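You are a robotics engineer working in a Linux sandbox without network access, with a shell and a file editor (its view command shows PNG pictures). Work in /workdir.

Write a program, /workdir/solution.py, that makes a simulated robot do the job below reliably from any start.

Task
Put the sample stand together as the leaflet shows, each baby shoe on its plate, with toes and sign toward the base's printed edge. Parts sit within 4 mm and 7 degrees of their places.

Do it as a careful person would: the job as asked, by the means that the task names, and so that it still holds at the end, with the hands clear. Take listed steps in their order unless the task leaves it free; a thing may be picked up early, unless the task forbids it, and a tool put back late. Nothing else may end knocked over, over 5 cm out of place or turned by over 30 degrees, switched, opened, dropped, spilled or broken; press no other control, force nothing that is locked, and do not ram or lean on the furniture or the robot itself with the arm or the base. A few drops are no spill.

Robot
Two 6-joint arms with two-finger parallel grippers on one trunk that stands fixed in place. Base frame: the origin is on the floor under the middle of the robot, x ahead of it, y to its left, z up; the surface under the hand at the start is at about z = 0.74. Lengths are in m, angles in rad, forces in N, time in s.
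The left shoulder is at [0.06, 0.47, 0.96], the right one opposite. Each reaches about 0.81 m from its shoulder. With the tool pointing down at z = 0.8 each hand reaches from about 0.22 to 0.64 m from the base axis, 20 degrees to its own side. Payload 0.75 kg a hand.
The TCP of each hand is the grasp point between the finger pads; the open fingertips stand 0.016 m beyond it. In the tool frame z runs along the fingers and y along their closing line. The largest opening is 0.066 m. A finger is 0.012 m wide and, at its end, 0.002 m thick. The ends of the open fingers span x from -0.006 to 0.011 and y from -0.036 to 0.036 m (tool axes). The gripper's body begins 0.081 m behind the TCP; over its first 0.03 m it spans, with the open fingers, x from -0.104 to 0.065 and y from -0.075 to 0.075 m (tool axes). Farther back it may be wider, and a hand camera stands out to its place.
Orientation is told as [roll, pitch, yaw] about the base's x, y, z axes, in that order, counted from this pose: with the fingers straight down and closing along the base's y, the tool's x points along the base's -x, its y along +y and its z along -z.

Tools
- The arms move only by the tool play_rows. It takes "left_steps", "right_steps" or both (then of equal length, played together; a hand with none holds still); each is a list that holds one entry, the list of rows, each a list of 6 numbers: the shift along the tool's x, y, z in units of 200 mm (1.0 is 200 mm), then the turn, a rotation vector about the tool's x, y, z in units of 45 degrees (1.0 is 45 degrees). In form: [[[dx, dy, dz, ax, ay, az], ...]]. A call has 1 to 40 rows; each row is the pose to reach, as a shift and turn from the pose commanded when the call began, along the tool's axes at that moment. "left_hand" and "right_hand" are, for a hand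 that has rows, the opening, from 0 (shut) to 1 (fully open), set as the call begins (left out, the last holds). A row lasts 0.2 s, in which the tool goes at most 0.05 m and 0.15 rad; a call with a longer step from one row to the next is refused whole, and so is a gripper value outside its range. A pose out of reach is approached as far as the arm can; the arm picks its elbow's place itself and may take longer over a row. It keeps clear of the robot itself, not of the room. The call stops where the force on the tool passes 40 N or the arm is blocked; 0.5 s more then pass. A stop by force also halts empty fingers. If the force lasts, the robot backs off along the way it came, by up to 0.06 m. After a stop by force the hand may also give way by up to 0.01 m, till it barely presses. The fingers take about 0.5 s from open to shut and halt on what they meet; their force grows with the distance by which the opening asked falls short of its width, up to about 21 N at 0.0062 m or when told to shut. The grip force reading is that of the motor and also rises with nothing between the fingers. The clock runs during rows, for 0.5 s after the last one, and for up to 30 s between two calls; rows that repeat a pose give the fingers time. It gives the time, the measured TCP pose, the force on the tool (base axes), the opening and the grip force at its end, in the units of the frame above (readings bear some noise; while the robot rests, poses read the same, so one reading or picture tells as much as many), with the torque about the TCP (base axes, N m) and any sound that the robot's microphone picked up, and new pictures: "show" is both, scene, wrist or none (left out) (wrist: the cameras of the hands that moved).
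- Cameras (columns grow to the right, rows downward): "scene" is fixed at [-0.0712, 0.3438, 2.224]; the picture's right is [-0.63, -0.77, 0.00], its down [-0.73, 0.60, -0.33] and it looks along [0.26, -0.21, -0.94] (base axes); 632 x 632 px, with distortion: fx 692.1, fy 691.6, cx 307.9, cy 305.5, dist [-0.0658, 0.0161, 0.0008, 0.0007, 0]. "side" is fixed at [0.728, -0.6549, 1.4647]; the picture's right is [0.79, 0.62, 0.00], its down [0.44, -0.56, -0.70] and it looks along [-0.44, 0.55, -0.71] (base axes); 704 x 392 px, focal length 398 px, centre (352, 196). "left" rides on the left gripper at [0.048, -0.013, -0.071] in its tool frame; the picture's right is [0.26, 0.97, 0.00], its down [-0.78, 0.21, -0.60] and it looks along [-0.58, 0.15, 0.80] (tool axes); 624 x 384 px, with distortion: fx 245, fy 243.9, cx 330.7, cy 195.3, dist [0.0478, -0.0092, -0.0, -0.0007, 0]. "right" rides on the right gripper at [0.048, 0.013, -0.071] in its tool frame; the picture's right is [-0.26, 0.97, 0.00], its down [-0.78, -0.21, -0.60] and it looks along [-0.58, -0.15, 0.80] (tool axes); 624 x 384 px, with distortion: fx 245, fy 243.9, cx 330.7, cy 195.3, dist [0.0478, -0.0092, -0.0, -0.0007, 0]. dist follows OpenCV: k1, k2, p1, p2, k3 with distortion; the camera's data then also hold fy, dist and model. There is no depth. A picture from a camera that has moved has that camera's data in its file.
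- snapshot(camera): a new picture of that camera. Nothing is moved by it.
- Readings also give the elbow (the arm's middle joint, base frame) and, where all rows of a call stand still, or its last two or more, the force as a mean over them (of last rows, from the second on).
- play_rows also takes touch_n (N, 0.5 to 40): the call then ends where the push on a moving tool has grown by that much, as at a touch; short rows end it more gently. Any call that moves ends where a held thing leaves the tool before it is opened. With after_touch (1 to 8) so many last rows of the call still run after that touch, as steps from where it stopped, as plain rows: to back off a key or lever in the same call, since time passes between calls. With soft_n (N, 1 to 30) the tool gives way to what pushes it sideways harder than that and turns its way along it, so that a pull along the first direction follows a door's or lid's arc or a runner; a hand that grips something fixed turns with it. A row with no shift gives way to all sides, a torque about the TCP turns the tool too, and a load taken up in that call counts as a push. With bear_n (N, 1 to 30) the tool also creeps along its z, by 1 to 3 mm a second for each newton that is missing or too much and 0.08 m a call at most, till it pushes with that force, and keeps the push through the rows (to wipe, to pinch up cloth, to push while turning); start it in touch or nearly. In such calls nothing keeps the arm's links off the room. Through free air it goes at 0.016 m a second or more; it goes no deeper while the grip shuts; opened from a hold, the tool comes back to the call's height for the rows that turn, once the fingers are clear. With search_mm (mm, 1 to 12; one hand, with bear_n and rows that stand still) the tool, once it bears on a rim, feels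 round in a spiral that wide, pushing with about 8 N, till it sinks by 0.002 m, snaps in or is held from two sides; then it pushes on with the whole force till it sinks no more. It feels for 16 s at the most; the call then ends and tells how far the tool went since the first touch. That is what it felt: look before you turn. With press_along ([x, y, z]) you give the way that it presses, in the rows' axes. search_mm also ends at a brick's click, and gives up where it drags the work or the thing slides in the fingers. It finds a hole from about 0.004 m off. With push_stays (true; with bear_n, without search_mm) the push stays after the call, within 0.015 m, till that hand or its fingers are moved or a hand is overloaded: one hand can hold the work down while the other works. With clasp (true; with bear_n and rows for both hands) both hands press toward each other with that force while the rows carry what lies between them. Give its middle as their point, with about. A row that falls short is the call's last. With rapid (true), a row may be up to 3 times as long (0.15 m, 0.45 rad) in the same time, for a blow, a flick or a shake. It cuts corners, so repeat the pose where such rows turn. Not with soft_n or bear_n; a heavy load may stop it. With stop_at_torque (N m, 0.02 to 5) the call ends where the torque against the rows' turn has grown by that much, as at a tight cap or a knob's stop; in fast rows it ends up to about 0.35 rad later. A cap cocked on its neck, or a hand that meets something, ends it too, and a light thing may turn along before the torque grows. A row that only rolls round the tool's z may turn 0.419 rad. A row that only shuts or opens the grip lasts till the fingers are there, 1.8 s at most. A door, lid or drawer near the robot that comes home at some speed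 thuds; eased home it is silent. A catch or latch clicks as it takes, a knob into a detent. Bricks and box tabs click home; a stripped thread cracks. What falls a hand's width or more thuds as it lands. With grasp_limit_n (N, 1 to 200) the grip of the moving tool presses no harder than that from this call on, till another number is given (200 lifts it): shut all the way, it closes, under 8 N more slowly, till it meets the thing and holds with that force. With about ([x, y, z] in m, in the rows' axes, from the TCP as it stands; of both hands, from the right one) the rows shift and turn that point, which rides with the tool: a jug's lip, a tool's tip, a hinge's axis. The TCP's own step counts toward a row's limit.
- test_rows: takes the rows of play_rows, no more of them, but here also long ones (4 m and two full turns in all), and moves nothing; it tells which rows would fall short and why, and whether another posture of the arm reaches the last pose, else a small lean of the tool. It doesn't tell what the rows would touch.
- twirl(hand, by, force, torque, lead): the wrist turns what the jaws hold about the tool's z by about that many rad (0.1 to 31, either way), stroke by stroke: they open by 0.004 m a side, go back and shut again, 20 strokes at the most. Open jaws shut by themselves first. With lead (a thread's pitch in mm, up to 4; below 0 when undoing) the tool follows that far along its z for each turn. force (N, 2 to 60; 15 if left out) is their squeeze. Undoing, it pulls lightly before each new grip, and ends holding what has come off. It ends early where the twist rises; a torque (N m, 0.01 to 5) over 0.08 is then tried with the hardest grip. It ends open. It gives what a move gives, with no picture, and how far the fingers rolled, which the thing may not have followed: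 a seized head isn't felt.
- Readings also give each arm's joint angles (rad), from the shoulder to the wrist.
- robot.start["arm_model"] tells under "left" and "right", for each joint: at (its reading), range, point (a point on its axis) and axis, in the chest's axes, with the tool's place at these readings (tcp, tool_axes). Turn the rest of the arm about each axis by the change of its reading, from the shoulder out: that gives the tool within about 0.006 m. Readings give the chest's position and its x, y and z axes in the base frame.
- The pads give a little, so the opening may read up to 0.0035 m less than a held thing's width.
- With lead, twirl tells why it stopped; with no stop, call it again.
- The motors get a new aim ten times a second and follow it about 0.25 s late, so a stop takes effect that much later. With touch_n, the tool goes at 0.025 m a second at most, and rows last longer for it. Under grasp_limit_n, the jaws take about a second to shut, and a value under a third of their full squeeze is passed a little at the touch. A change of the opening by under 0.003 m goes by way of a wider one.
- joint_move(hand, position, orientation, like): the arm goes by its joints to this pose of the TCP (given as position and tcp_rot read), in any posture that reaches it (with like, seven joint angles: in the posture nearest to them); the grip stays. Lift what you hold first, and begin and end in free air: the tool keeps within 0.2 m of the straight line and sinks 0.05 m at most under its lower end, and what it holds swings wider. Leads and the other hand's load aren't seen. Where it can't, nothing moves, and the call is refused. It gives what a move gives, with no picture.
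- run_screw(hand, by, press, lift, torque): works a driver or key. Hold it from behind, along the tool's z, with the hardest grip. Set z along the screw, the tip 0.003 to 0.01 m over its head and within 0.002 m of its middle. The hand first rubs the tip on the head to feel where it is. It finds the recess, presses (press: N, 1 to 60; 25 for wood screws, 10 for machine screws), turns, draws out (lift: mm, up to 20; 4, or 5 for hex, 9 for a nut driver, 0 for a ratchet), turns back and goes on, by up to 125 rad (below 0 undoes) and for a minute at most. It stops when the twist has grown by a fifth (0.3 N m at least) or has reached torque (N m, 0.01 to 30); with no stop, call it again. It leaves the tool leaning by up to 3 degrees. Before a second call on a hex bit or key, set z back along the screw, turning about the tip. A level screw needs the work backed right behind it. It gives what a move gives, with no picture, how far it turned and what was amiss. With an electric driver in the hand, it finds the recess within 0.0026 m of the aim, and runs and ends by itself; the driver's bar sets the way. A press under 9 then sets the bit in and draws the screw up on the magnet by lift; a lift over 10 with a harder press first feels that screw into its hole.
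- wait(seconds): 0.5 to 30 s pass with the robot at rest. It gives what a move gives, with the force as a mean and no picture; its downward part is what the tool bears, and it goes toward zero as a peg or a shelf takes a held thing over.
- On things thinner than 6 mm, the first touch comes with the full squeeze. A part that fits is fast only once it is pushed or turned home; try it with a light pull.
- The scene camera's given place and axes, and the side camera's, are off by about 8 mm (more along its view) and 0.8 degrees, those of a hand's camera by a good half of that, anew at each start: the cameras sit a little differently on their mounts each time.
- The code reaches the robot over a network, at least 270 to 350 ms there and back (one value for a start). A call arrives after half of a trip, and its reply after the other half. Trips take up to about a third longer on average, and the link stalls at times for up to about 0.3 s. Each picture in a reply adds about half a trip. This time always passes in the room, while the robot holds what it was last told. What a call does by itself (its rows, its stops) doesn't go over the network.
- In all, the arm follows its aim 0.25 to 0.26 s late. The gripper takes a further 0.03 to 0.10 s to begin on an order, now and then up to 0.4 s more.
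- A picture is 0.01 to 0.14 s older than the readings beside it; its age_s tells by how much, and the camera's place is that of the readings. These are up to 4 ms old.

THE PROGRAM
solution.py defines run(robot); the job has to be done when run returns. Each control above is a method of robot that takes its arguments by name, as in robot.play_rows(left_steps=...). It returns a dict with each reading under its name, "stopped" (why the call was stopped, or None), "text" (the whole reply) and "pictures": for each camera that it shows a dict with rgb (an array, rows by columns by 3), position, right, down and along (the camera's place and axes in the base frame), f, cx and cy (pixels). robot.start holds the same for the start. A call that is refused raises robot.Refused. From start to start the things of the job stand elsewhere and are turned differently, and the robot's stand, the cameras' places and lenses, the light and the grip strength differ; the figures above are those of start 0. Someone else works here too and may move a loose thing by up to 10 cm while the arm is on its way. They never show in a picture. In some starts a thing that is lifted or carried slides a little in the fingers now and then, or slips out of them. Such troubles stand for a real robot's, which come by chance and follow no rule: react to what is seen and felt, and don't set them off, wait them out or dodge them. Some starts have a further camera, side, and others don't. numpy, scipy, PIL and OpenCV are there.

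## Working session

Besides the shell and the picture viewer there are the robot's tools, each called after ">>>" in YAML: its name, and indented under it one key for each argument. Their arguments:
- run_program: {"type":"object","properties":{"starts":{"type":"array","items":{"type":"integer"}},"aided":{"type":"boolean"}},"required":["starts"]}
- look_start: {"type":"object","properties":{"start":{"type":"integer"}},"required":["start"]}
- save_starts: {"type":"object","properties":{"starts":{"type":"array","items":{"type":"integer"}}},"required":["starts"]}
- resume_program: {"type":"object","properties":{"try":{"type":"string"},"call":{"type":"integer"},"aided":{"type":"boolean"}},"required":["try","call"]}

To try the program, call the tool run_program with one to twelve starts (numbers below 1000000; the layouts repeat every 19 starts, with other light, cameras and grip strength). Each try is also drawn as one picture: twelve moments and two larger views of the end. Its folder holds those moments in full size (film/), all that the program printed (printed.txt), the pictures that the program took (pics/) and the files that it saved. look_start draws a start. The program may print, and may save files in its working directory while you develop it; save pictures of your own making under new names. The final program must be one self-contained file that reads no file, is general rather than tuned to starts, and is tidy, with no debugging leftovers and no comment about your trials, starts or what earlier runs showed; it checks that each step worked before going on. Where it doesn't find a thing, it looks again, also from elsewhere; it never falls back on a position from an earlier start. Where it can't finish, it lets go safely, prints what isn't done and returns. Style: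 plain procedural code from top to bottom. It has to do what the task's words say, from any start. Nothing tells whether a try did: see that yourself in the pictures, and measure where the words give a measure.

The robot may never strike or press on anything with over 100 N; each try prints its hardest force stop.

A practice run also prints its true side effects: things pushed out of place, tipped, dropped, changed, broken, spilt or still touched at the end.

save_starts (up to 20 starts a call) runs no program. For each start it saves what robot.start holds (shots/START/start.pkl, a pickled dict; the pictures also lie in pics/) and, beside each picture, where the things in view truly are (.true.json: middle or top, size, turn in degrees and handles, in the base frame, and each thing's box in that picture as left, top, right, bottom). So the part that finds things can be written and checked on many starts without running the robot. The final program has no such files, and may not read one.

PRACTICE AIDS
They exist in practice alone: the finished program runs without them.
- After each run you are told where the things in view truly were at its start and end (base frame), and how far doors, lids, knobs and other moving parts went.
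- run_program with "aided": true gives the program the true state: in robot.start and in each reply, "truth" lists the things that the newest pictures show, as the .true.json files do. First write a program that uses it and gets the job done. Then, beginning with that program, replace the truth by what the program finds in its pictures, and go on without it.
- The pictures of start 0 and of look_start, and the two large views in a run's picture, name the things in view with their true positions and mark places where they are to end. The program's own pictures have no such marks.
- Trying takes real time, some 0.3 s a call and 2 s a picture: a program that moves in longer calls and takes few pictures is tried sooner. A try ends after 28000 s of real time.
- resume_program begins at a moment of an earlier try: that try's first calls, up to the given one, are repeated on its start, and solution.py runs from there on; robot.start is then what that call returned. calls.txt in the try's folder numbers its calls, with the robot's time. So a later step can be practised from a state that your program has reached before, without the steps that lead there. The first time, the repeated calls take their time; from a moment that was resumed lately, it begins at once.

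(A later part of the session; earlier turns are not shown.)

```bash
cd /workdir; cat src/a_geometry.py src/b_shapes.py src/c_filter.py
```

```text
"""Put the sample stand together: posts, sign post, plates, baby shoes and sign.

One Kalman filter holds the errors of the arms and the cameras and the pose of every
thing. Things are found by their colour and measured by fitting their outlines to the
pictures. Each part is picked, passed on if one hand can't do it all, lined up under the
hand's camera, set in gently and checked.
"""
import cv2
import numpy as np
from scipy.sparse.csgraph import dijkstra
from scipy.spatial import ConvexHull
from scipy.spatial.transform import Rotation

TABLE = 0.74
SIDES = ("left", "right")
X, Y, Z = np.eye(3)
RANDOM = np.random.default_rng(1)


class Bag:
    """A record of named values."""

    def __init__(self, **values):
        vars(self).update(values)


# ---------------------------------------------------------------- poses


def pose(rotation=np.eye(3), position=(0, 0, 0)):
    rotation, position = np.asarray(rotation), np.asarray(position)
    out = np.zeros(np.broadcast_shapes(rotation.shape[:-2], position.shape[:-1]) + (4, 4))
    out[..., :3, :3], out[..., :3, 3], out[..., 3, 3] = rotation, position, 1
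    return out


def shift(x=0.0, y=0.0, z=0.0):
    return pose(position=np.stack(np.broadcast_arrays(x, y, z), -1))


def turn(axis, angle):
    """The pose that turns about a unit axis; angle may be an array."""
    angle = np.asarray(angle, float)[..., None, None]
    k = skew(axis)
    return pose(np.eye(3) + np.sin(angle) * k + (1 - np.cos(angle)) * (k @ k))


def skew(v):
    return np.array([[0, -v[2], v[1]], [v[2], 0, -v[0]], [-v[1], v[0], 0]])


def unit(v):
    return v / (np.linalg.norm(v, axis=-1, keepdims=True) + 1e-12)


def inverse(a):
    back = np.swapaxes(a[..., :3, :3], -1, -2)
    return pose(back, -(back @ a[..., :3, 3:])[..., 0])


def apply(a, points):
    return points @ np.swapaxes(a[..., :3, :3], -1, -2) + a[..., None, :3, 3]


def from_twist(twist):
    """A twist is a rotation vector followed by a shift."""
    return pose(Rotation.from_rotvec(twist[:3]).as_matrix(), twist[3:6])


def to_twist(a):
    return np.r_[Rotation.from_matrix(a[:3, :3]).as_rotvec(), a[:3, 3]]


def adjoint(a):
    out = np.zeros((6, 6))
    out[:3, :3] = out[3:, 3:] = a[:3, :3]
    out[3:, :3] = skew(a[:3, 3]) @ a[:3, :3]
    return out


def apart(a, b):
    """Distance and angle between two poses."""
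    twist = to_twist(inverse(a) @ b)
    return np.linalg.norm(twist[3:]), np.linalg.norm(twist[:3])


def straight(a, b, step, angle_step=0.1):
    """Poses on the straight way from a (left out) to b."""
    twist = to_twist(inverse(a) @ b)
    distance, angle = apart(a, b)
    count = max(1, int(np.ceil(max(distance / step, angle / angle_step))))
    return np.array([a @ from_twist(twist * k / count) for k in range(1, count + 1)])


# ---------------------------------------------------------------- arm kinematics

SHOULDER = {"left": np.array([0.06, 0.47, 0.96]), "right": np.array([0.06, -0.47, 0.96])}
UPPER_ARM, FOREARM, HAND = np.array([0.05955, 0, 0.3]), 0.3, 0.1998
JOINT_AXES = (Z, Y, Y, Z, Y, Z)
JOINT_LOW = np.array([-2.2, -1.4, 0.33, -2.0, 0.13, -2.95])
JOINT_HIGH = np.array([2.2, 1.225, 2.85, 2.0, 2.12, 2.95])
TOOL_DOWN = turn(Y, np.pi)


def links(side, q):
    """The frames of the six joints and of the TCP."""
    frame, frames = pose(position=SHOULDER[side]), []
    for j, before in enumerate((0 * Z, 0 * Z, UPPER_ARM, FOREARM * Z, 0 * Z, 0 * Z)):
        frame = frame @ pose(position=before) @ turn(JOINT_AXES[j], q[..., j])
        frames.append(frame)
    return frames + [frame @ shift(z=HAND)]


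def forward(side, q):
    return links(side, q)[-1]


def solve(side, tcp):
    """Joint angles for TCP poses; the elbow is straight where a pose is too far."""
    wrist = tcp[..., :3, 3] - tcp[..., :3, 2] * HAND - SHOULDER[side]
    out, upper = np.hypot(wrist[..., 0], wrist[..., 1]), np.linalg.norm(UPPER_ARM)
    offset = np.arctan2(UPPER_ARM[0], UPPER_ARM[2])
    cosine = (out**2 + wrist[..., 2] ** 2 - upper**2 - FOREARM**2) / (2 * upper * FOREARM)
    bend = np.arccos(np.clip(cosine, -1, 1))
    waist, elbow = np.arctan2(wrist[..., 1], wrist[..., 0]), bend + offset
    shoulder = np.arctan2(out, wrist[..., 2]) - offset
    shoulder -= np.arctan2(FOREARM * np.sin(bend), upper + FOREARM * np.cos(bend))
    m = turn(Y, -shoulder - elbow) @ turn(Z, -waist) @ tcp
    roll, pitch = np.arctan2(m[..., 1, 2], m[..., 0, 2]), np.arccos(np.clip(m[..., 2, 2], -1, 1))
    return np.stack([waist, shoulder, elbow, roll, pitch, np.arctan2(m[..., 2, 1], -m[..., 2, 0])], -1)


def joint_room(q):
    return np.minimum(q - JOINT_LOW, JOINT_HIGH - q).min(-1)


def joint_twists(side, q):
    """Columns: the twist of the hand, in the base frame, for each joint."""
    return np.array([adjoint(f)[:, :3] @ axis for f, axis in zip(links(side, q), JOINT_AXES)]).T


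# ---------------------------------------------------------------- shapes
# A thing's frame has its origin under its middle, z up, toes along +y and print facing -y.


def box(x, y, z, bevel=0.0):
    """Corner points of a box; x and y are widths or ranges, z is a range."""
    x, y = [(-s / 2, s / 2) if np.isscalar(s) else s for s in (x, y)]
    points = []
    for inset in ((bevel, 0), (0, bevel)):
        points += [(a, b, c) for a in (x[0] + inset[0], x[1] - inset[0])
                   for b in (y[0] + inset[1], y[1] - inset[1]) for c in z]
    return np.unique(points, axis=0)


def slab(outline, levels):
    """Points of a prism from rows of (y, half width)."""
    return np.array([(s * w, y, z) for y, w in outline for s in (-1, 1) for z in levels])


def arches(rows):
    """Points of arches across x from rows of (y, half width, foot, shoulder, top)."""
    points = []
    for y, w, foot, shoulder, top in rows:
        points += [(w * np.cos(a), y, shoulder + (top - shoulder) * np.sin(a)) for a in np.linspace(0, np.pi, 11)]
        points += [(-w, y, foot), (w, y, foot)]
    return np.array(points)


def mirrored(points):
    return np.vstack([points, np.multiply(points, (-1, 1, 1))])


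def spaced(a, b, step):
    count = max(1, int(round(np.linalg.norm(b - a) / step)))
    return [a + (b - a) * (k + 0.5) / count for k in range(count)]


def make_shape(colour, solids, creased=(), rims=(), face=(0, 0, 0), step=0.003, slack=0.0002):
    """A union of convex solids with sample points on its edges.

    creased lists the solids whose sharp edges show. rims are level lines with the bright
    face on their left; a shape that has them is measured by them alone. face is the normal
    of the one face that has the colour, if the others are plain card. slack is how far the
    true outline may be from the model's.
    """
    planes, edges = [], []
    for index, points in enumerate(solids):
        hull = ConvexHull(points)
        planes.append(np.unique(hull.equations.round(7), axis=0))
        for i, j in [(i, j) for i, near in enumerate(hull.neighbors) for j in near if i < j and not rims]:
            first, second = hull.equations[i, :3], hull.equations[j, :3]
            a, b = points[np.intersect1d(hull.simplices[i], hull.simplices[j])]
            if first @ second < 0.99999 and np.linalg.norm(b - a) > 0.0012:
                sharp = index in creased and first @ second < 0.3
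                edges += [np.r_[p, unit(b - a), first, second, sharp] for p in spaced(a, b, step)]
    for a, b, gap in rims:
        edges += [np.r_[p, unit(b - a), np.cross(unit(b - a), Z), Z, 1] for p in spaced(a, b, gap)]
    edges = np.array(edges)
    for faces in planes[:len(planes) * (not rims)]:
        for first, second in ((6, 9), (9, 6)):
            beside = edges[:, :3] + 0.0004 * edges[:, first:first + 3] - 0.0002 * edges[:, second:second + 3]
            edges = edges[(beside @ faces[:, :3].T + faces[:, 3]).max(1) > 0]
    boxes = np.array([(p.min(0), p.max(0)) for p in solids])
    return Bag(colour=colour, solids=solids, planes=planes, edges=edges, rimmed=bool(rims), face=np.array(face), slack=slack,
               boxes=boxes, low=boxes[:, 0].min(0), high=boxes[:, 1].max(0), corners=np.vstack(solids))


BASE_TOP, HOLE, HOLE_FLOOR = 0.024, 0.0168, 0.005
HOLES = {"short post": (-0.1, -0.025), "medium post": (0, -0.025), "long post": (0.1, -0.025), "sign post": (0, 0.082)}
POST, POST_LENGTH = 0.016, {"short post": 0.055, "medium post": 0.085, "long post": 0.115}
SOCKET_DEPTH, PLATE_TOP = 0.014, 0.019
SLOT_FLOOR, SIGN_POST_TOP = 0.17, 0.182
SOLE = [(-0.07, 0.007), (-0.0675, 0.0143), (-0.063, 0.02), (-0.054, 0.0242), (-0.04, 0.0253), (-0.015, 0.025),
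        (0.0, 0.0268), (0.015, 0.0297), (0.03, 0.0312), (0.043, 0.0295), (0.055, 0.0258), (0.063, 0.0194),
        (0.068, 0.01), (0.07, 0.002)]


def base_shape():
    rims = []
    for k in range(4):
        spin, (w, d) = turn(Z, k * np.pi / 2), ((0.15, 0.105), (0.105, 0.15))[k % 2]
        rims.append((*apply(spin, np.array([(0.022 - w, -d, BASE_TOP), (w - 0.022, -d, BASE_TOP)])), 0.006))
        side = apply(spin, np.array([(0.006, -HOLE / 2, BASE_TOP), (-0.006, -HOLE / 2, BASE_TOP)]))
        rims += [(*(side + (x, y, 0)), 0.002) for x, y in HOLES.values()]
    return make_shape("white", [box(0.3, 0.21, (0, BASE_TOP), 0.012)], rims=rims)


def plate_shape():
    deck = (SOCKET_DEPTH, PLATE_TOP)
    solids = [slab(SOLE[:6], deck), slab(SOLE[5:7], deck), slab(SOLE[6:], deck),
              slab(SOLE[:4], (deck[0], 0.025)), box(0.028, 0.028, (0, deck[0]))]
    return make_shape("plate", solids, creased=(0, 1, 2), slack=0.0003)


def shoe_shape(colour):
    heel = np.vstack([slab([(y + 0.003, w - 0.003) for y, w in SOLE[:6]], (0.001, 0.011)),
                      mirrored([(0.0045, -0.0628, 0.0548), (0.0143, -0.0588, 0.052), (0.0194, -0.0488, 0.0496),
                                (0.0214, -0.0347, 0.045), (0.0217, -0.014, 0.0457), (0.005, -0.065, 0.03)])])
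    ball = (0.0207, 0.0267, 0.0015, 0.026, 0.0475)
    instep = arches([(-0.014, 0.0223, 0.0015, 0.032, 0.058), (-0.0033, 0.0238, 0.0015, 0.038, 0.0647), ball])
    toe = arches([ball, (0.032, 0.0272, 0.002, 0.016, 0.0425), (0.042, 0.0255, 0.0026, 0.019, 0.0367),
                  (0.055, 0.0208, 0.006, 0.0173, 0.0302), (0.062, 0.0135, 0.006, 0.0175, 0.0246),
                  (0.0662, 0.006, 0.007, 0.0165, 0.019)])
    strap = arches([(-0.0028, 0.027, 0.03, 0.04, 0.0641), (0.0121, 0.028, 0.027, 0.028, 0.059)])
    tab = box(0.0084, (-0.0752, -0.065), (0.054, 0.0647))
    return make_shape(colour, [heel, instep, toe, strap, tab], step=0.004, slack=0.0007)


SHAPES = {name: make_shape("wood", [box(POST, POST, (0, length), 0.0006)], step=0.002)
          for name, length in POST_LENGTH.items()}
SHAPES["base"] = base_shape()
SHAPES["plate"] = plate_shape()
SHAPES["sign post"] = make_shape("black", [
    box(POST, POST, (0, 0.162), 0.0006), box(0.04, 0.016, (0.162, SLOT_FLOOR)),
    box(0.04, (-0.008, -0.0033), (SLOT_FLOOR, SIGN_POST_TOP)),
    box(0.04, (0.0033, 0.008), (SLOT_FLOOR, SIGN_POST_TOP))], creased=(2, 3), step=0.002)
SHAPES["sign"] = make_shape("sign", [box(0.15, 0.005, (0, 0.07))], creased=(0,), face=-Y, step=0.002)
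SHAPES["rack"] = make_shape("slate", [box(0.21, 0.06, (0, 0.02))], creased=(0,), step=0.005, slack=0.0005)
SHAPES["block"] = make_shape("wood", [box(0.08, 0.05, (0, 0.018))], slack=0.0005)
for shoe_colour in ("yellow", "pink", "blue"):
    SHAPES[shoe_colour + " shoe"] = shoe_shape(shoe_colour)

SHEET = shift(y=-0.0965) @ turn(X, np.radians(63))
SHAPES["leaflet"] = make_shape("paper", [apply(SHEET, box(0.42, (0, 0.297), (-0.002, 0)))], step=0.008, slack=0.001)

# The finger on the +y side of the shut hand: its solids, and straight edges with their outward sides.
FINGER = make_shape("black", [
    np.array([(8.5, 0, 15.8), (-1.4, 0, 15.4), (8.5, 2.2, 15.8), (-1.4, 2.2, 15.4), (18.6, 24.4, -35),
              (18.6, 6, -38), (-29, 7.7, -60), (-29, 25, -60), (18, 7, -62), (18, 25, -62)]) / 1000,
    np.array([(20 + 4.5 * np.sin(a), y, -50 + 11 * np.cos(a)) for a in np.linspace(0, 2 * np.pi, 13)[1:]
              for y in (6.2, 25.2)]) / 1000,
    box((-0.033, 0.0205), (0.007, 0.026), (-0.095, -0.059))])
FINGER_EDGES = [((0.0092, 0.0037, 0.0116), (0.0170, 0.0210, -0.0277), Y),
                ((-0.0036, 0.0006, 0.0094), (-0.0277, 0.0073, -0.0564), -X),
                ((0.0062, 0.0, 0.01565), (0.0008, -0.0001, 0.01542), Z)]


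# ---------------------------------------------------------------- what is known, and how well
# Every thing and camera is a node with a pose in its parent (None is the room). An arm is a
# node too: its joints read off by a steady amount plus a drift that changes with posture.

WORLD = Bag()
JOINT_ERROR = np.array([0.015, 0.006, 0.006, 0.03, 0.03, 0.03])
JOINT_DRIFT = np.array([0.0012, 0.0015, 0.002, 0.004, 0.004, 0.005])


def spread(turns, shifts):
    return np.r_[np.broadcast_to(turns, 3), np.broadcast_to(shifts, 3)]


def add_state(sigmas):
    start = len(WORLD.cov)
    WORLD.cov = np.pad(WORLD.cov, (0, len(sigmas)))
    WORLD.cov[start:, start:] = np.diag(np.square(sigmas))
    return slice(start, len(WORLD.cov))


def add_node(name, parent, local, sigmas):
    node = Bag(name=name, side=None, parent=parent, local=local, at=add_state(sigmas))
    WORLD.nodes.append(node)
    return node


def add_arm(side, q):
    arm = Bag(name=side + " hand", side=side, parent=None, q=q, error=np.zeros(12),
              at=add_state(np.r_[JOINT_ERROR, JOINT_DRIFT]))
    WORLD.nodes.append(arm)
    return arm


def joint_error(arm):
    return arm.error[:6] + arm.error[6:]


def true_joints(arm):
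    return arm.q + joint_error(arm)


def where(node):
    if node is None:
        return np.eye(4)
    if node.side:
        return forward(node.side, true_joints(node))
    return where(node.parent) @ node.local


def relative(node, other):
    return inverse(where(other)) @ where(node)


def chain(node):
    return [node] + chain(node.parent) if node else []


def rides_on(node, other):
    return any(n is other for n in chain(node))


def sensitivity(node, other):
    """How the state moves a node against another, as a twist in the node's own axes."""
    h = np.zeros((6, len(WORLD.cov)))
    for sign, start in ((1, node), (-1, other)):
        for n in chain(start):
            h[:, n.at] += sign * (np.tile(joint_twists(n.side, true_joints(n)), 2) if n.side else adjoint(where(n)))
    return adjoint(inverse(where(node))) @ h


def doubt(node, other):
    h = sensitivity(node, other)
    return h @ WORLD.cov @ h.T


def correct(step):
    for node in WORLD.nodes:
        if node.side:
            node.error = node.error + step[node.at]
        else:
            node.local = node.local @ from_twist(step[node.at])


def measure(h, miss, sigmas):
    """Kalman update: h times the state's error was found to be miss."""
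    total = h @ WORLD.cov @ h.T + np.diag(np.square(sigmas))
    gain = np.linalg.solve(total, h @ WORLD.cov).T
    correct(gain @ miss)
    WORLD.cov = WORLD.cov - gain @ total @ gain.T


def believe(node, other, local, sigmas):
    """Take in that a node stands at a pose in another, within sigmas along its own axes."""
    measure(sensitivity(node, other), to_twist(inverse(relative(node, other)) @ local), sigmas)


def loosen(node, sigmas, about=np.eye(4)):
    """The node may have moved in its parent, by so much along the axes of a pose in it."""
    a = adjoint(about)
    WORLD.cov[node.at, node.at] += a @ np.diag(np.square(sigmas)) @ a.T


def relocate(node, parent, local, sigmas):
    """Forget where a node was."""
    node.parent, node.local = parent, local
    WORLD.cov[node.at, :], WORLD.cov[:, node.at] = 0, 0
    loosen(node, sigmas)


def attach(node, parent):
    """Give a node another parent and leave it where it is."""
    change = np.eye(len(WORLD.cov))
    change[node.at] = sensitivity(node, parent)
    node.local, node.parent = relative(node, parent), parent
    WORLD.cov = change @ WORLD.cov @ change.T


def set_joints(arm, q):
    kept = np.exp(-np.linalg.norm(q - arm.q) / 1.2 - 0.01 * bool(np.any(q != arm.q)))
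    drift = slice(arm.at.start + 6, arm.at.stop)
    arm.q, arm.error[6:] = q, arm.error[6:] * kept
    WORLD.cov[drift, :] *= kept
    WORLD.cov[:, drift] *= kept
    WORLD.cov[drift, drift] += np.diag(JOINT_DRIFT**2 * (1 - kept**2))
```

```bash
cd /workdir; cat src/d_vision.py
```

```text
# ---------------------------------------------------------------- pictures

# Colours as ranges of log(red / green), log(blue / green) and log(green), all against white.
COLOURS = {"white": ((-0.02, 0.025), (-0.03, 0.022), (-0.25, 0.5)),
           "paper": ((-0.02, 0.025), (-0.03, 0.022), (-0.3, 0.5)),
           "card": ((-0.02, 0.03), (-0.03, 0.03), (-0.5, 0.5)),
           "wood": ((0.15, 0.3), (-0.4, -0.17), (-1.2, -0.1)),
           "plate": ((0.03, 0.11), (0.12, 0.28), (-1.6, -0.55)),
           "black": ((-0.04, 0.035), (-0.03, 0.09), (-2.6, -1.15)),
           "dark": ((-1, 1), (-1, 1), (-9, -0.85)),
           "slate": ((-0.08, -0.02), (0.05, 0.13), (-1.4, -0.75)),
           "sign": ((0.05, 0.2), (0.24, 0.6), (-1.1, -0.1)),
           "yellow": ((0.04, 0.15), (-0.9, -0.33), (-1.4, 0.2)),
           "pink": ((0.15, 0.8), (0.02, 0.35), (-1.6, 0.1)),
           "blue": ((-0.25, -0.11), (0.07, 0.22), (-1.1, 0.2))}
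COLOUR_FADE = (0.035, 0.05, 0.35)
COARSE, GAMMA = 4, 2.2
PEDESTAL = np.array([[(-0.4, -0.64, TABLE), (0.21, 0.64, 0.86)]])


def add_camera(name, picture, arm):
    axes, _, back = np.linalg.svd(np.c_[picture["right"], picture["down"], picture["along"]])
    place = pose(axes @ back, picture["position"])
    if arm:
        camera = add_node(name, arm, inverse(where(arm)) @ place, spread(0.009, (0.005, 0.005, 0.008)))
    else:
        camera = add_node(name, None, place, spread(0.012, (0.007, 0.007, 0.015)))
    camera.focal = np.array([picture["f"], picture.get("fy", picture["f"])])
    camera.centre = np.array([picture["cx"], picture["cy"]])
    camera.bend = np.array(picture.get("dist", np.zeros(5)), float)
    camera.size = np.array(picture["rgb"].shape[1::-1])
    camera.white = np.percentile(picture["rgb"].reshape(-1, 3), 80, axis=0)
    grid = np.stack(np.meshgrid(*[np.arange(0, n, COARSE) + (COARSE - 1) / 2 for n in camera.size]), -1)
    flat = cv2.undistortPoints(((grid - camera.centre) / camera.focal).reshape(-1, 1, 2), np.eye(3), camera.bend)
    camera.rays, camera.grid = unit(np.c_[flat[:, 0], np.ones(len(flat))]), grid.shape[:2]
    WORLD.cameras[name] = camera
    return camera


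def project(camera, points):
    depth = np.maximum(points[..., 2], 1e-4)
    x, y = points[..., 0] / depth, points[..., 1] / depth
    k1, k2, p1, p2, k3 = camera.bend
    r2 = np.minimum(x * x + y * y, 3.0)
    gain = 1 + r2 * (k1 + r2 * (k2 + r2 * k3))
    bent = [x * gain + 2 * p1 * x * y + p2 * (r2 + 2 * x * x), y * gain + p1 * (r2 + 2 * y * y) + 2 * p2 * x * y]
    return np.clip(np.stack(bent, -1), -9, 9) * camera.focal + camera.centre


def in_frame(camera, points, border=3):
    pixels = project(camera, points)
    return (points[..., 2] > 0.02) & (pixels > border).all(-1) & (pixels < camera.size - 1 - border).all(-1)


def sample(image, pixels):
    pixels = pixels.astype(np.float32)
    return cv2.remap(image, pixels[..., 0], pixels[..., 1], cv2.INTER_LINEAR, borderMode=cv2.BORDER_REPLICATE)


def enter_solid(planes, eye, rays, grow=0.0):
    """How far along each ray a convex solid begins; infinite where it is missed."""
    closing = rays @ planes[:, :3].T
    reach = (grow - planes[:, :3] @ eye - planes[:, 3]) / np.where(np.abs(closing) < 1e-12, 1e-12, closing)
    enter, leave = np.where(closing < 0, reach, -9).max(-1), np.where(closing >= 0, reach, 9).min(-1)
    return np.where((enter < leave) & (leave > 0), enter, np.inf)


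def enter_boxes(boxes, eye, rays, grow=0.0):
    ends = (boxes + [[-grow], [grow]] - eye)[:, :, None] / np.where(np.abs(rays) < 1e-12, 1e-12, rays)
    enter, leave = ends.min(1).max(-1), ends.max(1).min(-1)
    return np.where((enter < leave) & (leave > 0), enter, np.inf).min(0)


def enter_things(blockers, eye, rays):
    """How far along each ray the first of these shapes begins; they are given with their frames."""
    depth = np.full(len(rays), np.inf)
    for shape, frame in blockers:
        start, ways = apply(inverse(frame), eye[None])[0], rays @ frame[:3, :3]
        near = np.flatnonzero(enter_boxes(shape.boxes, start, ways, 0.002) < 9)
        for planes in shape.planes if len(near) else ():
            depth[near] = np.minimum(depth[near], enter_solid(planes, start, ways[near], 0.0008 + shape.slack))
    return depth


def enter_fingers(camera_in_hand, width, rays, grow):
    frames = [shift(y=-width / 2) @ np.diag([1, side, 1, 1]) @ camera_in_hand for side in (1, -1)]
    return np.min([enter_solid(planes, frame[:3, 3], rays @ frame[:3, :3].T, grow)
                   for frame in frames for planes in FINGER.planes], 0)


def enter_balls(centres, radii, eye, rays):
    along = rays @ (centres - eye).T
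    inside = radii**2 - np.sum((centres - eye) ** 2, 1) + along**2
    return np.where((along > 0) & (inside > 0), along - np.sqrt(np.abs(inside)), np.inf).min(-1)


def arm_balls(side, q):
    """Centres and radii of balls that cover an arm behind its fingers."""
    frames = links(side, q)
    shoulder, elbow, wrist, tcp = [frames[j][..., :3, 3] for j in (1, 2, 3, 6)]
    centres = [shoulder + (elbow - shoulder) * t for t in np.linspace(0, 1, 6)]
    centres += [elbow + (wrist - elbow) * t for t in np.linspace(0.15, 1, 7)]
    centres += [tcp + frames[6][..., :3, :3] @ p for p in np.array(
        [(0, 0, -0.15), (0, 0.04, -0.105), (0, -0.04, -0.105), (-0.07, 0, -0.115), (0.045, 0, -0.09)])]
    return np.stack(centres, -2), np.array([0.065] * 6 + [0.05] * 7 + [0.045, 0.04, 0.04, 0.045, 0.03])


def make_view(camera, picture):
    """A picture with what is needed to use it later: where the robot shows in it, and how far away."""
    eye = where(camera)
    rays = camera.rays @ eye[:3, :3].T
    depth = np.full(len(rays), 9.0) if camera.parent else np.minimum(enter_boxes(PEDESTAL, eye[:3, 3], rays, 0.005), 9)
    for arm in WORLD.arms.values():
        own = camera.parent is arm
        depth = np.minimum(depth, enter_fingers(relative(camera, arm), arm.width, camera.rays, 0.0007 if own else 0.004))
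        if not own:
            depth = np.minimum(depth, enter_balls(*arm_balls(arm.side, true_joints(arm)), eye[:3, 3], rays))
    depth = depth.reshape(camera.grid).astype(np.float32)
    hidden = cv2.dilate((depth < 9).astype(np.float32), np.ones((2, 2)), anchor=(0, 0))
    return Bag(camera=camera, rgb=picture["rgb"], q=camera.parent.q if camera.parent else None, eye=eye,
               hidden=cv2.resize(hidden, None, fx=COARSE, fy=COARSE), depth=cv2.erode(depth, np.ones((5, 5))))


def covered(view, pixels, distance):
    """From 0 to 1: whether the robot hides what lies at these pixels, so far from the camera."""
    return sample(view.hidden, pixels) * (sample(view.depth, (pixels - (COARSE - 1) / 2) / COARSE) < distance)


def view_pose(view):
    arm = view.camera.parent
    if arm is None or np.all(view.q == arm.q):
        return where(view.camera)
    return forward(arm.side, view.q + arm.error[:6]) @ view.camera.local


def smooth(view):
    """The picture in linear light, where a blurred edge is steepest at its true place."""
    if getattr(WORLD, "smoothed", (None,))[0] is not view:
        WORLD.smoothed = view, cv2.GaussianBlur(view.rgb.astype(np.float32) ** GAMMA, (0, 0), 0.7)
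    return WORLD.smoothed[1]


def likeness(rgb, camera, colour):
    """From 0 to 1: how well these pixels fit a colour."""
    level = np.log((rgb + 8) / (camera.white.astype(np.float32) + 8))
    out = 1
    for value, (low, high), fade in zip((level[..., 0] - level[..., 1], level[..., 2] - level[..., 1], level[..., 1]),
                                        COLOURS[colour], COLOUR_FADE):
        out = out * np.clip(1 - np.maximum(low - value, value - high) / fade, 0, 1)
    return out


# ---------------------------------------------------------------- fitting outlines

FINE = 0.5


def pixel_lines(camera, placed, points, directions, outward):
    """Edge points in a picture: pixel, outward normal, and how a twist moves them along it."""
    pixels = project(camera, apply(placed, points))
    slope = np.stack([project(camera, apply(placed, points + axis * 1e-5)) - pixels for axis in (X, Y, Z)], -1) / 1e-5
    along = (slope @ directions[..., None])[..., 0]
    normals = unit(np.c_[along[:, 1], -along[:, 0]])
    normals *= np.where(np.sum((slope @ outward[..., None])[..., 0] * normals, 1) < 0, -1, 1)[:, None]
    pull = (normals[:, None] @ slope)[:, 0]
    return Bag(points=points, pixels=pixels, normals=normals, pull=np.c_[np.cross(points, pull), pull],
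               scale=np.linalg.norm(pull, axis=1), distance=np.linalg.norm(apply(placed, points), axis=1))


def outline(view, shape, placed, blockers):
    """The edges of a shape that should show, at a pose in the camera; None if hardly any do."""
    edges, eye = shape.edges, inverse(placed)[:3, 3]
    first, second = [np.sum(edges[:, k:k + 3] * (eye - edges[:, :3]), 1) > 0 for k in (6, 9)]
    keep = second if shape.rimmed else (first != second) | (first & (edges[:, 12] > 0))
    keep = keep & in_frame(view.camera, apply(placed, edges[:, :3]))
    edges, first, second = edges[keep], first[keep], second[keep]
    if len(edges) < 6:
        return None
    points, rays = edges[:, :3], edges[:, :3] - eye
    outward = unit(np.cross(edges[:, 3:6], rays))
    printed = first & (edges[:, 6:9] @ shape.face > 0.9) | second & (edges[:, 9:12] @ shape.face > 0.9)
    side = edges[:, 6:9] if shape.rimmed else edges[:, 6:9] + edges[:, 9:12] - printed[:, None] * shape.face
    outward *= np.where(np.sum((np.cross(Z, np.cross(outward, Z)) if shape.rimmed else outward) * side, 1) < 0, -1, 1)[:, None]
    keep = covered(view, project(view.camera, apply(placed, points))[None], np.linalg.norm(rays, axis=1))[0] < 0.01
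    keep &= np.abs(np.sum(unit(rays) * edges[:, 3:6], 1)) < 0.96
    outer = first != second
    if not shape.rimmed:
        enter = np.min([enter_solid(p, eye, rays + outward * 0.0004 * outer[:, None]) for p in shape.planes], 0)
        keep &= np.where(edges[:, 12] > 0, enter > 0.995, enter > 9)
        outer = outer & (enter > 9) | printed
    keep[keep] = enter_things(blockers, 0 * Z, apply(placed, points[keep])) > 1
    if keep.sum() < 6:
        return None
    lines = pixel_lines(view.camera, placed, points[keep], edges[keep, 3:6], outward[keep])
    lines.outer, lines.polar, lines.colour, lines.slack = outer[keep], -1 if shape.rimmed else 0, shape.colour, shape.slack
    lines.plain = ~printed[keep] & shape.face.any()
    gaps = np.linalg.norm(lines.pixels[:, None] - lines.pixels, axis=2)
    lines.weight = 1 / np.exp(-(gaps / 3) ** 2).sum(1)
    return lines


def edge_profiles(view, lines, reach):
    """Along each line's normal: the strength of the edge, and how much it looks like the thing's."""
    steps = np.arange(-reach - 4, reach + 4.01, FINE)
    pixels = lines.pixels[:, None] + lines.normals[:, None] * steps[:, None]
    beside = lines.normals[:, None, ::-1] * (1.2, -1.2)
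    light = sum(sample(smooth(view), pixels + k * beside) for k in (-1, 0, 1)) / 3
    rgb = light ** (1 / GAMMA)
    change = (rgb[:, 10:-6] - rgb[:, 6:-10]) / (rgb[:, 8:-8].mean(2, keepdims=True) * 0.5 + 0.25 * view.camera.white.mean())
    slope = np.linalg.norm(light[:, 10:-6] - light[:, 6:-10], axis=2)
    if lines.polar:
        strength = np.maximum(lines.polar * change.mean(2), 0)
    else:
        strength = np.sqrt((change**2).mean(2) + 3 * change.var(2))
    hidden = cv2.dilate(covered(view, pixels, lines.distance[:, None]), np.ones((1, 5)))[:, 8:-8] > 0.3
    hidden |= ((pixels < 1) | (pixels > view.camera.size - 2)).any(2)[:, 8:-8]
    strength[hidden] = 0
    like = likeness(rgb, view.camera, lines.colour)
    like[lines.plain] = likeness(rgb[lines.plain], view.camera, "card")
    contrast = np.clip(like[:, 3:-13] - 0.7 * like[:, 13:-3], 0, 1)
    peak = strength / (cv2.dilate(strength, np.ones((1, 7))) + 1e-6)
    worth = np.where(lines.outer[:, None] | bool(lines.polar), 0.3 + 0.7 * contrast, 0.3)
    return (strength, slope), np.where(hidden, 0.12, worth * peak**2 * strength**2 / (strength**2 + 0.06**2))


def search_twist(lines, score, mean, cov):
    """The twist, near mean, that lays the most lines on edges: random trials that close in."""
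    middle, rows = score.shape[1] // 2, np.arange(len(score))
    prior, root, centre = np.linalg.inv(cov), np.linalg.cholesky(cov) * 1.3, mean
    for _ in range(9):
        trials = centre + RANDOM.standard_normal((500, 6)) @ root.T
        trials[0] = centre
        moved = trials @ lines.pull.T
        blur = max(0.6, 0.3 * np.sqrt(moved.var(0).mean())) / FINE
        soft = cv2.GaussianBlur(cv2.dilate(score, np.ones((1, 2 * int(blur * 0.7) + 1))), (int(blur * 2.5) * 2 + 1, 1), blur * 0.7)
        index = np.clip(np.rint(moved / FINE).astype(int) + middle, 0, score.shape[1] - 1)
        total = soft[rows, index] @ lines.weight - 0.15 * np.sum((trials - mean) @ prior * (trials - mean), 1)
        best = trials[np.argsort(-total)[:30]]
        centre = best[:10].mean(0)
        root = np.linalg.cholesky(np.cov(best.T) + 0.1 * root @ root.T)
    return centre


def nearest_edges(edges, score, expected, gate):
    """For each line: the offset of the best edge near the expected one, and its score."""
    strength, slope = edges
    steps = (np.arange(score.shape[1]) - score.shape[1] // 2) * FINE
    peaks = (strength >= cv2.dilate(strength, np.ones((1, 5)))) & (strength > 0.025)
    peaks[:, :2] = peaks[:, -2:] = False
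    worth = np.where(peaks, score, 0) * np.exp(-0.5 * ((steps - expected[:, None]) / gate[:, None]) ** 2)
    rows, best = np.arange(len(score))[:, None], worth.argmax(1)[:, None]
    around = np.clip(best + np.arange(-4, 5), 0, len(steps) - 1)
    mass = np.maximum(slope[rows, around] - 0.6 * slope[rows, around[:, 2:7]].max(1, keepdims=True), 1e-9)
    mass *= np.array([0.3, 1, 1, 1, 1, 1, 1, 1, 0.3])
    offset = np.sum(mass * steps[around], 1) / mass.sum(1)
    return offset, worth[rows, best][:, 0] * (strength[rows, around[:, 2:7]].min(1) > 0)


def fit_lines(view, lines_at, cov):
    """Fit edges to a picture. lines_at(twist) gives them; cov is the doubt about that twist."""
    twist, prior = np.zeros(6), np.linalg.inv(cov)
    for stage in range(4):
        lines = lines_at(twist)
        if lines is None:
            return None
        wide = np.sqrt(np.sum(lines.pull @ cov * lines.pull, 1)).mean()
        reach = int(np.clip(3 * wide / (1, 5, 20, 40)[stage], 4, 60))
        edges, score = edge_profiles(view, lines, reach)
        step = np.zeros(6)
        if stage == 0 and wide > 0.7:
            twist = search_twist(lines, score, twist, cov)
            continue
        noise = np.hypot(0.3, lines.slack * lines.scale)
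        # A last unknown takes up edges that all look a little too far out or in.
        pull = np.c_[lines.pull, noise * (lines.outer | bool(lines.polar))]
        for gate in (3.0, 2.5, 2.0) if stage == 1 else (2.0, 2.0):
            offset, worth = nearest_edges(edges, score, lines.pull @ step[:6], gate * noise + 0.3)
            miss = (offset - pull[:, :len(step)] @ step) / noise
            weight = lines.weight * np.minimum(worth * 2.5, 1) / (1 + (miss / 2) ** 2) / noise**2 * 0.4
            total = pull.T @ (pull * weight[:, None]) + np.diag(np.r_[np.zeros(6), 1.5])
            total[:6, :6] += prior
            step = np.linalg.solve(total, pull.T @ (weight * offset) - np.r_[prior @ twist, 0])
        twist = to_twist(from_twist(twist) @ from_twist(step))
    full = np.where(lines.outer | bool(lines.polar), 1, 0.3) * lines.weight
    return Bag(twist=twist, cov=np.linalg.inv(total)[:6, :6], size=full.sum(), lines=lines, worth=worth,
               support=worth @ lines.weight / full.sum(), surprise=twist @ prior @ twist)


def blockers_of(*left_out):
    return [(t.shape, where(t)) for t in WORLD.things.values() if t.known and t not in left_out]


def take_in(h, cov, fit):
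    """Kalman update from a fit that began with the doubt cov."""
    gain = np.linalg.solve(cov, h @ WORLD.cov).T
    correct(gain @ fit.twist)
    WORLD.cov = WORLD.cov - gain @ (cov - fit.cov) @ gain.T
    WORLD.cov = (WORLD.cov + WORLD.cov.T) / 2


def track(view, thing):
    """Measure a thing in a view. True if it is there, False if not, None if the view can't tell."""
    camera = view.camera
    h, placed = sensitivity(thing, camera), relative(thing, camera)
    cov = h @ WORLD.cov @ h.T + np.diag(spread(0.002, thing.shape.slack) ** 2)
    blockers = [(shape, inverse(where(camera)) @ frame) for shape, frame in blockers_of(thing)]
    fit = thing.fit = fit_lines(view, lambda twist: outline(view, thing.shape, placed @ from_twist(twist), blockers), cov)
    if fit is None or fit.size < 8:
        return None
    if fit.support < NEEDED_SUPPORT[thing.shape.colour] or fit.surprise > 45:
        return False if fit.size > 16 else None
    take_in(h, cov, fit)
    return True


NEEDED_SUPPORT = dict(white=0.25, paper=0.15, wood=0.4, plate=0.3, black=0.35, slate=0.3, sign=0.3, yellow=0.25, pink=0.25, blue=0.25)


def finger_lines(camera, width, twist):
    points, directions, outward = [], [], []
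    for (a, b, out), count in zip(FINGER_EDGES, (14, 16, 4)):
        for side in ((1, 1, 1), (1, -1, 1)):
            points += list((np.linspace(a, b, count) + width / 2 * Y) * side)
            directions += [unit(np.subtract(b, a)) * side] * count
            outward += [out * side] * count
    placed = inverse(camera.local) @ from_twist(twist)
    keep = in_frame(camera, apply(placed, np.array(points)))
    lines = pixel_lines(camera, placed, *[np.array(a)[keep] for a in (points, directions, outward)])
    lines.outer, lines.plain, lines.weight = keep[keep], ~keep[keep], np.ones(keep.sum())
    lines.polar, lines.colour, lines.slack = 1, "dark", 0.00005
    return lines


def track_fingers(arm, picture):
    """Measure the empty fingers: that tells how the camera sits on the hand."""
    camera = arm.camera
    view = Bag(camera=camera, rgb=picture["rgb"], hidden=np.zeros((2, 2), np.float32), depth=np.zeros((2, 2), np.float32))
    h = sensitivity(arm, camera)
    cov = h @ WORLD.cov @ h.T + np.diag(spread(0.002, 0.0002) ** 2)
    fit = fit_lines(view, lambda twist: finger_lines(camera, arm.width, twist), cov)
    if fit.support > 0.35:
        take_in(h, cov, fit)
    return fit.support > 0.35


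def guess_white(views):
    """Till the base is found, take the brightest parts of each camera's pictures as its white."""
    for camera in {view.camera for view in views}:
        pixels = np.vstack([view.rgb[::3, ::3].reshape(-1, 3) for view in views if view.camera is camera]).astype(float)
        camera.white = np.median(pixels[pixels.sum(1) >= np.percentile(pixels.sum(1), 90)], 0)


def balance_white(view, base):
    """Take the base's top as the camera's white."""
    grid = np.array([(x, y, BASE_TOP) for x in np.linspace(-0.135, 0.135, 14) for y in np.linspace(-0.05, 0.09, 8)])
    points = apply(inverse(view_pose(view)) @ where(base), grid)
    pixels = project(view.camera, points[in_frame(view.camera, points)])[None]
    if pixels.shape[1] > 40:
        rgb = sample(view.rgb, pixels)[0][sample(view.hidden, pixels)[0] < 0.01]
        if len(rgb) > 40:
            view.camera.whites = getattr(view.camera, "whites", []) + [np.median(rgb, 0)]
            view.camera.white = np.median(view.camera.whites, 0)
```

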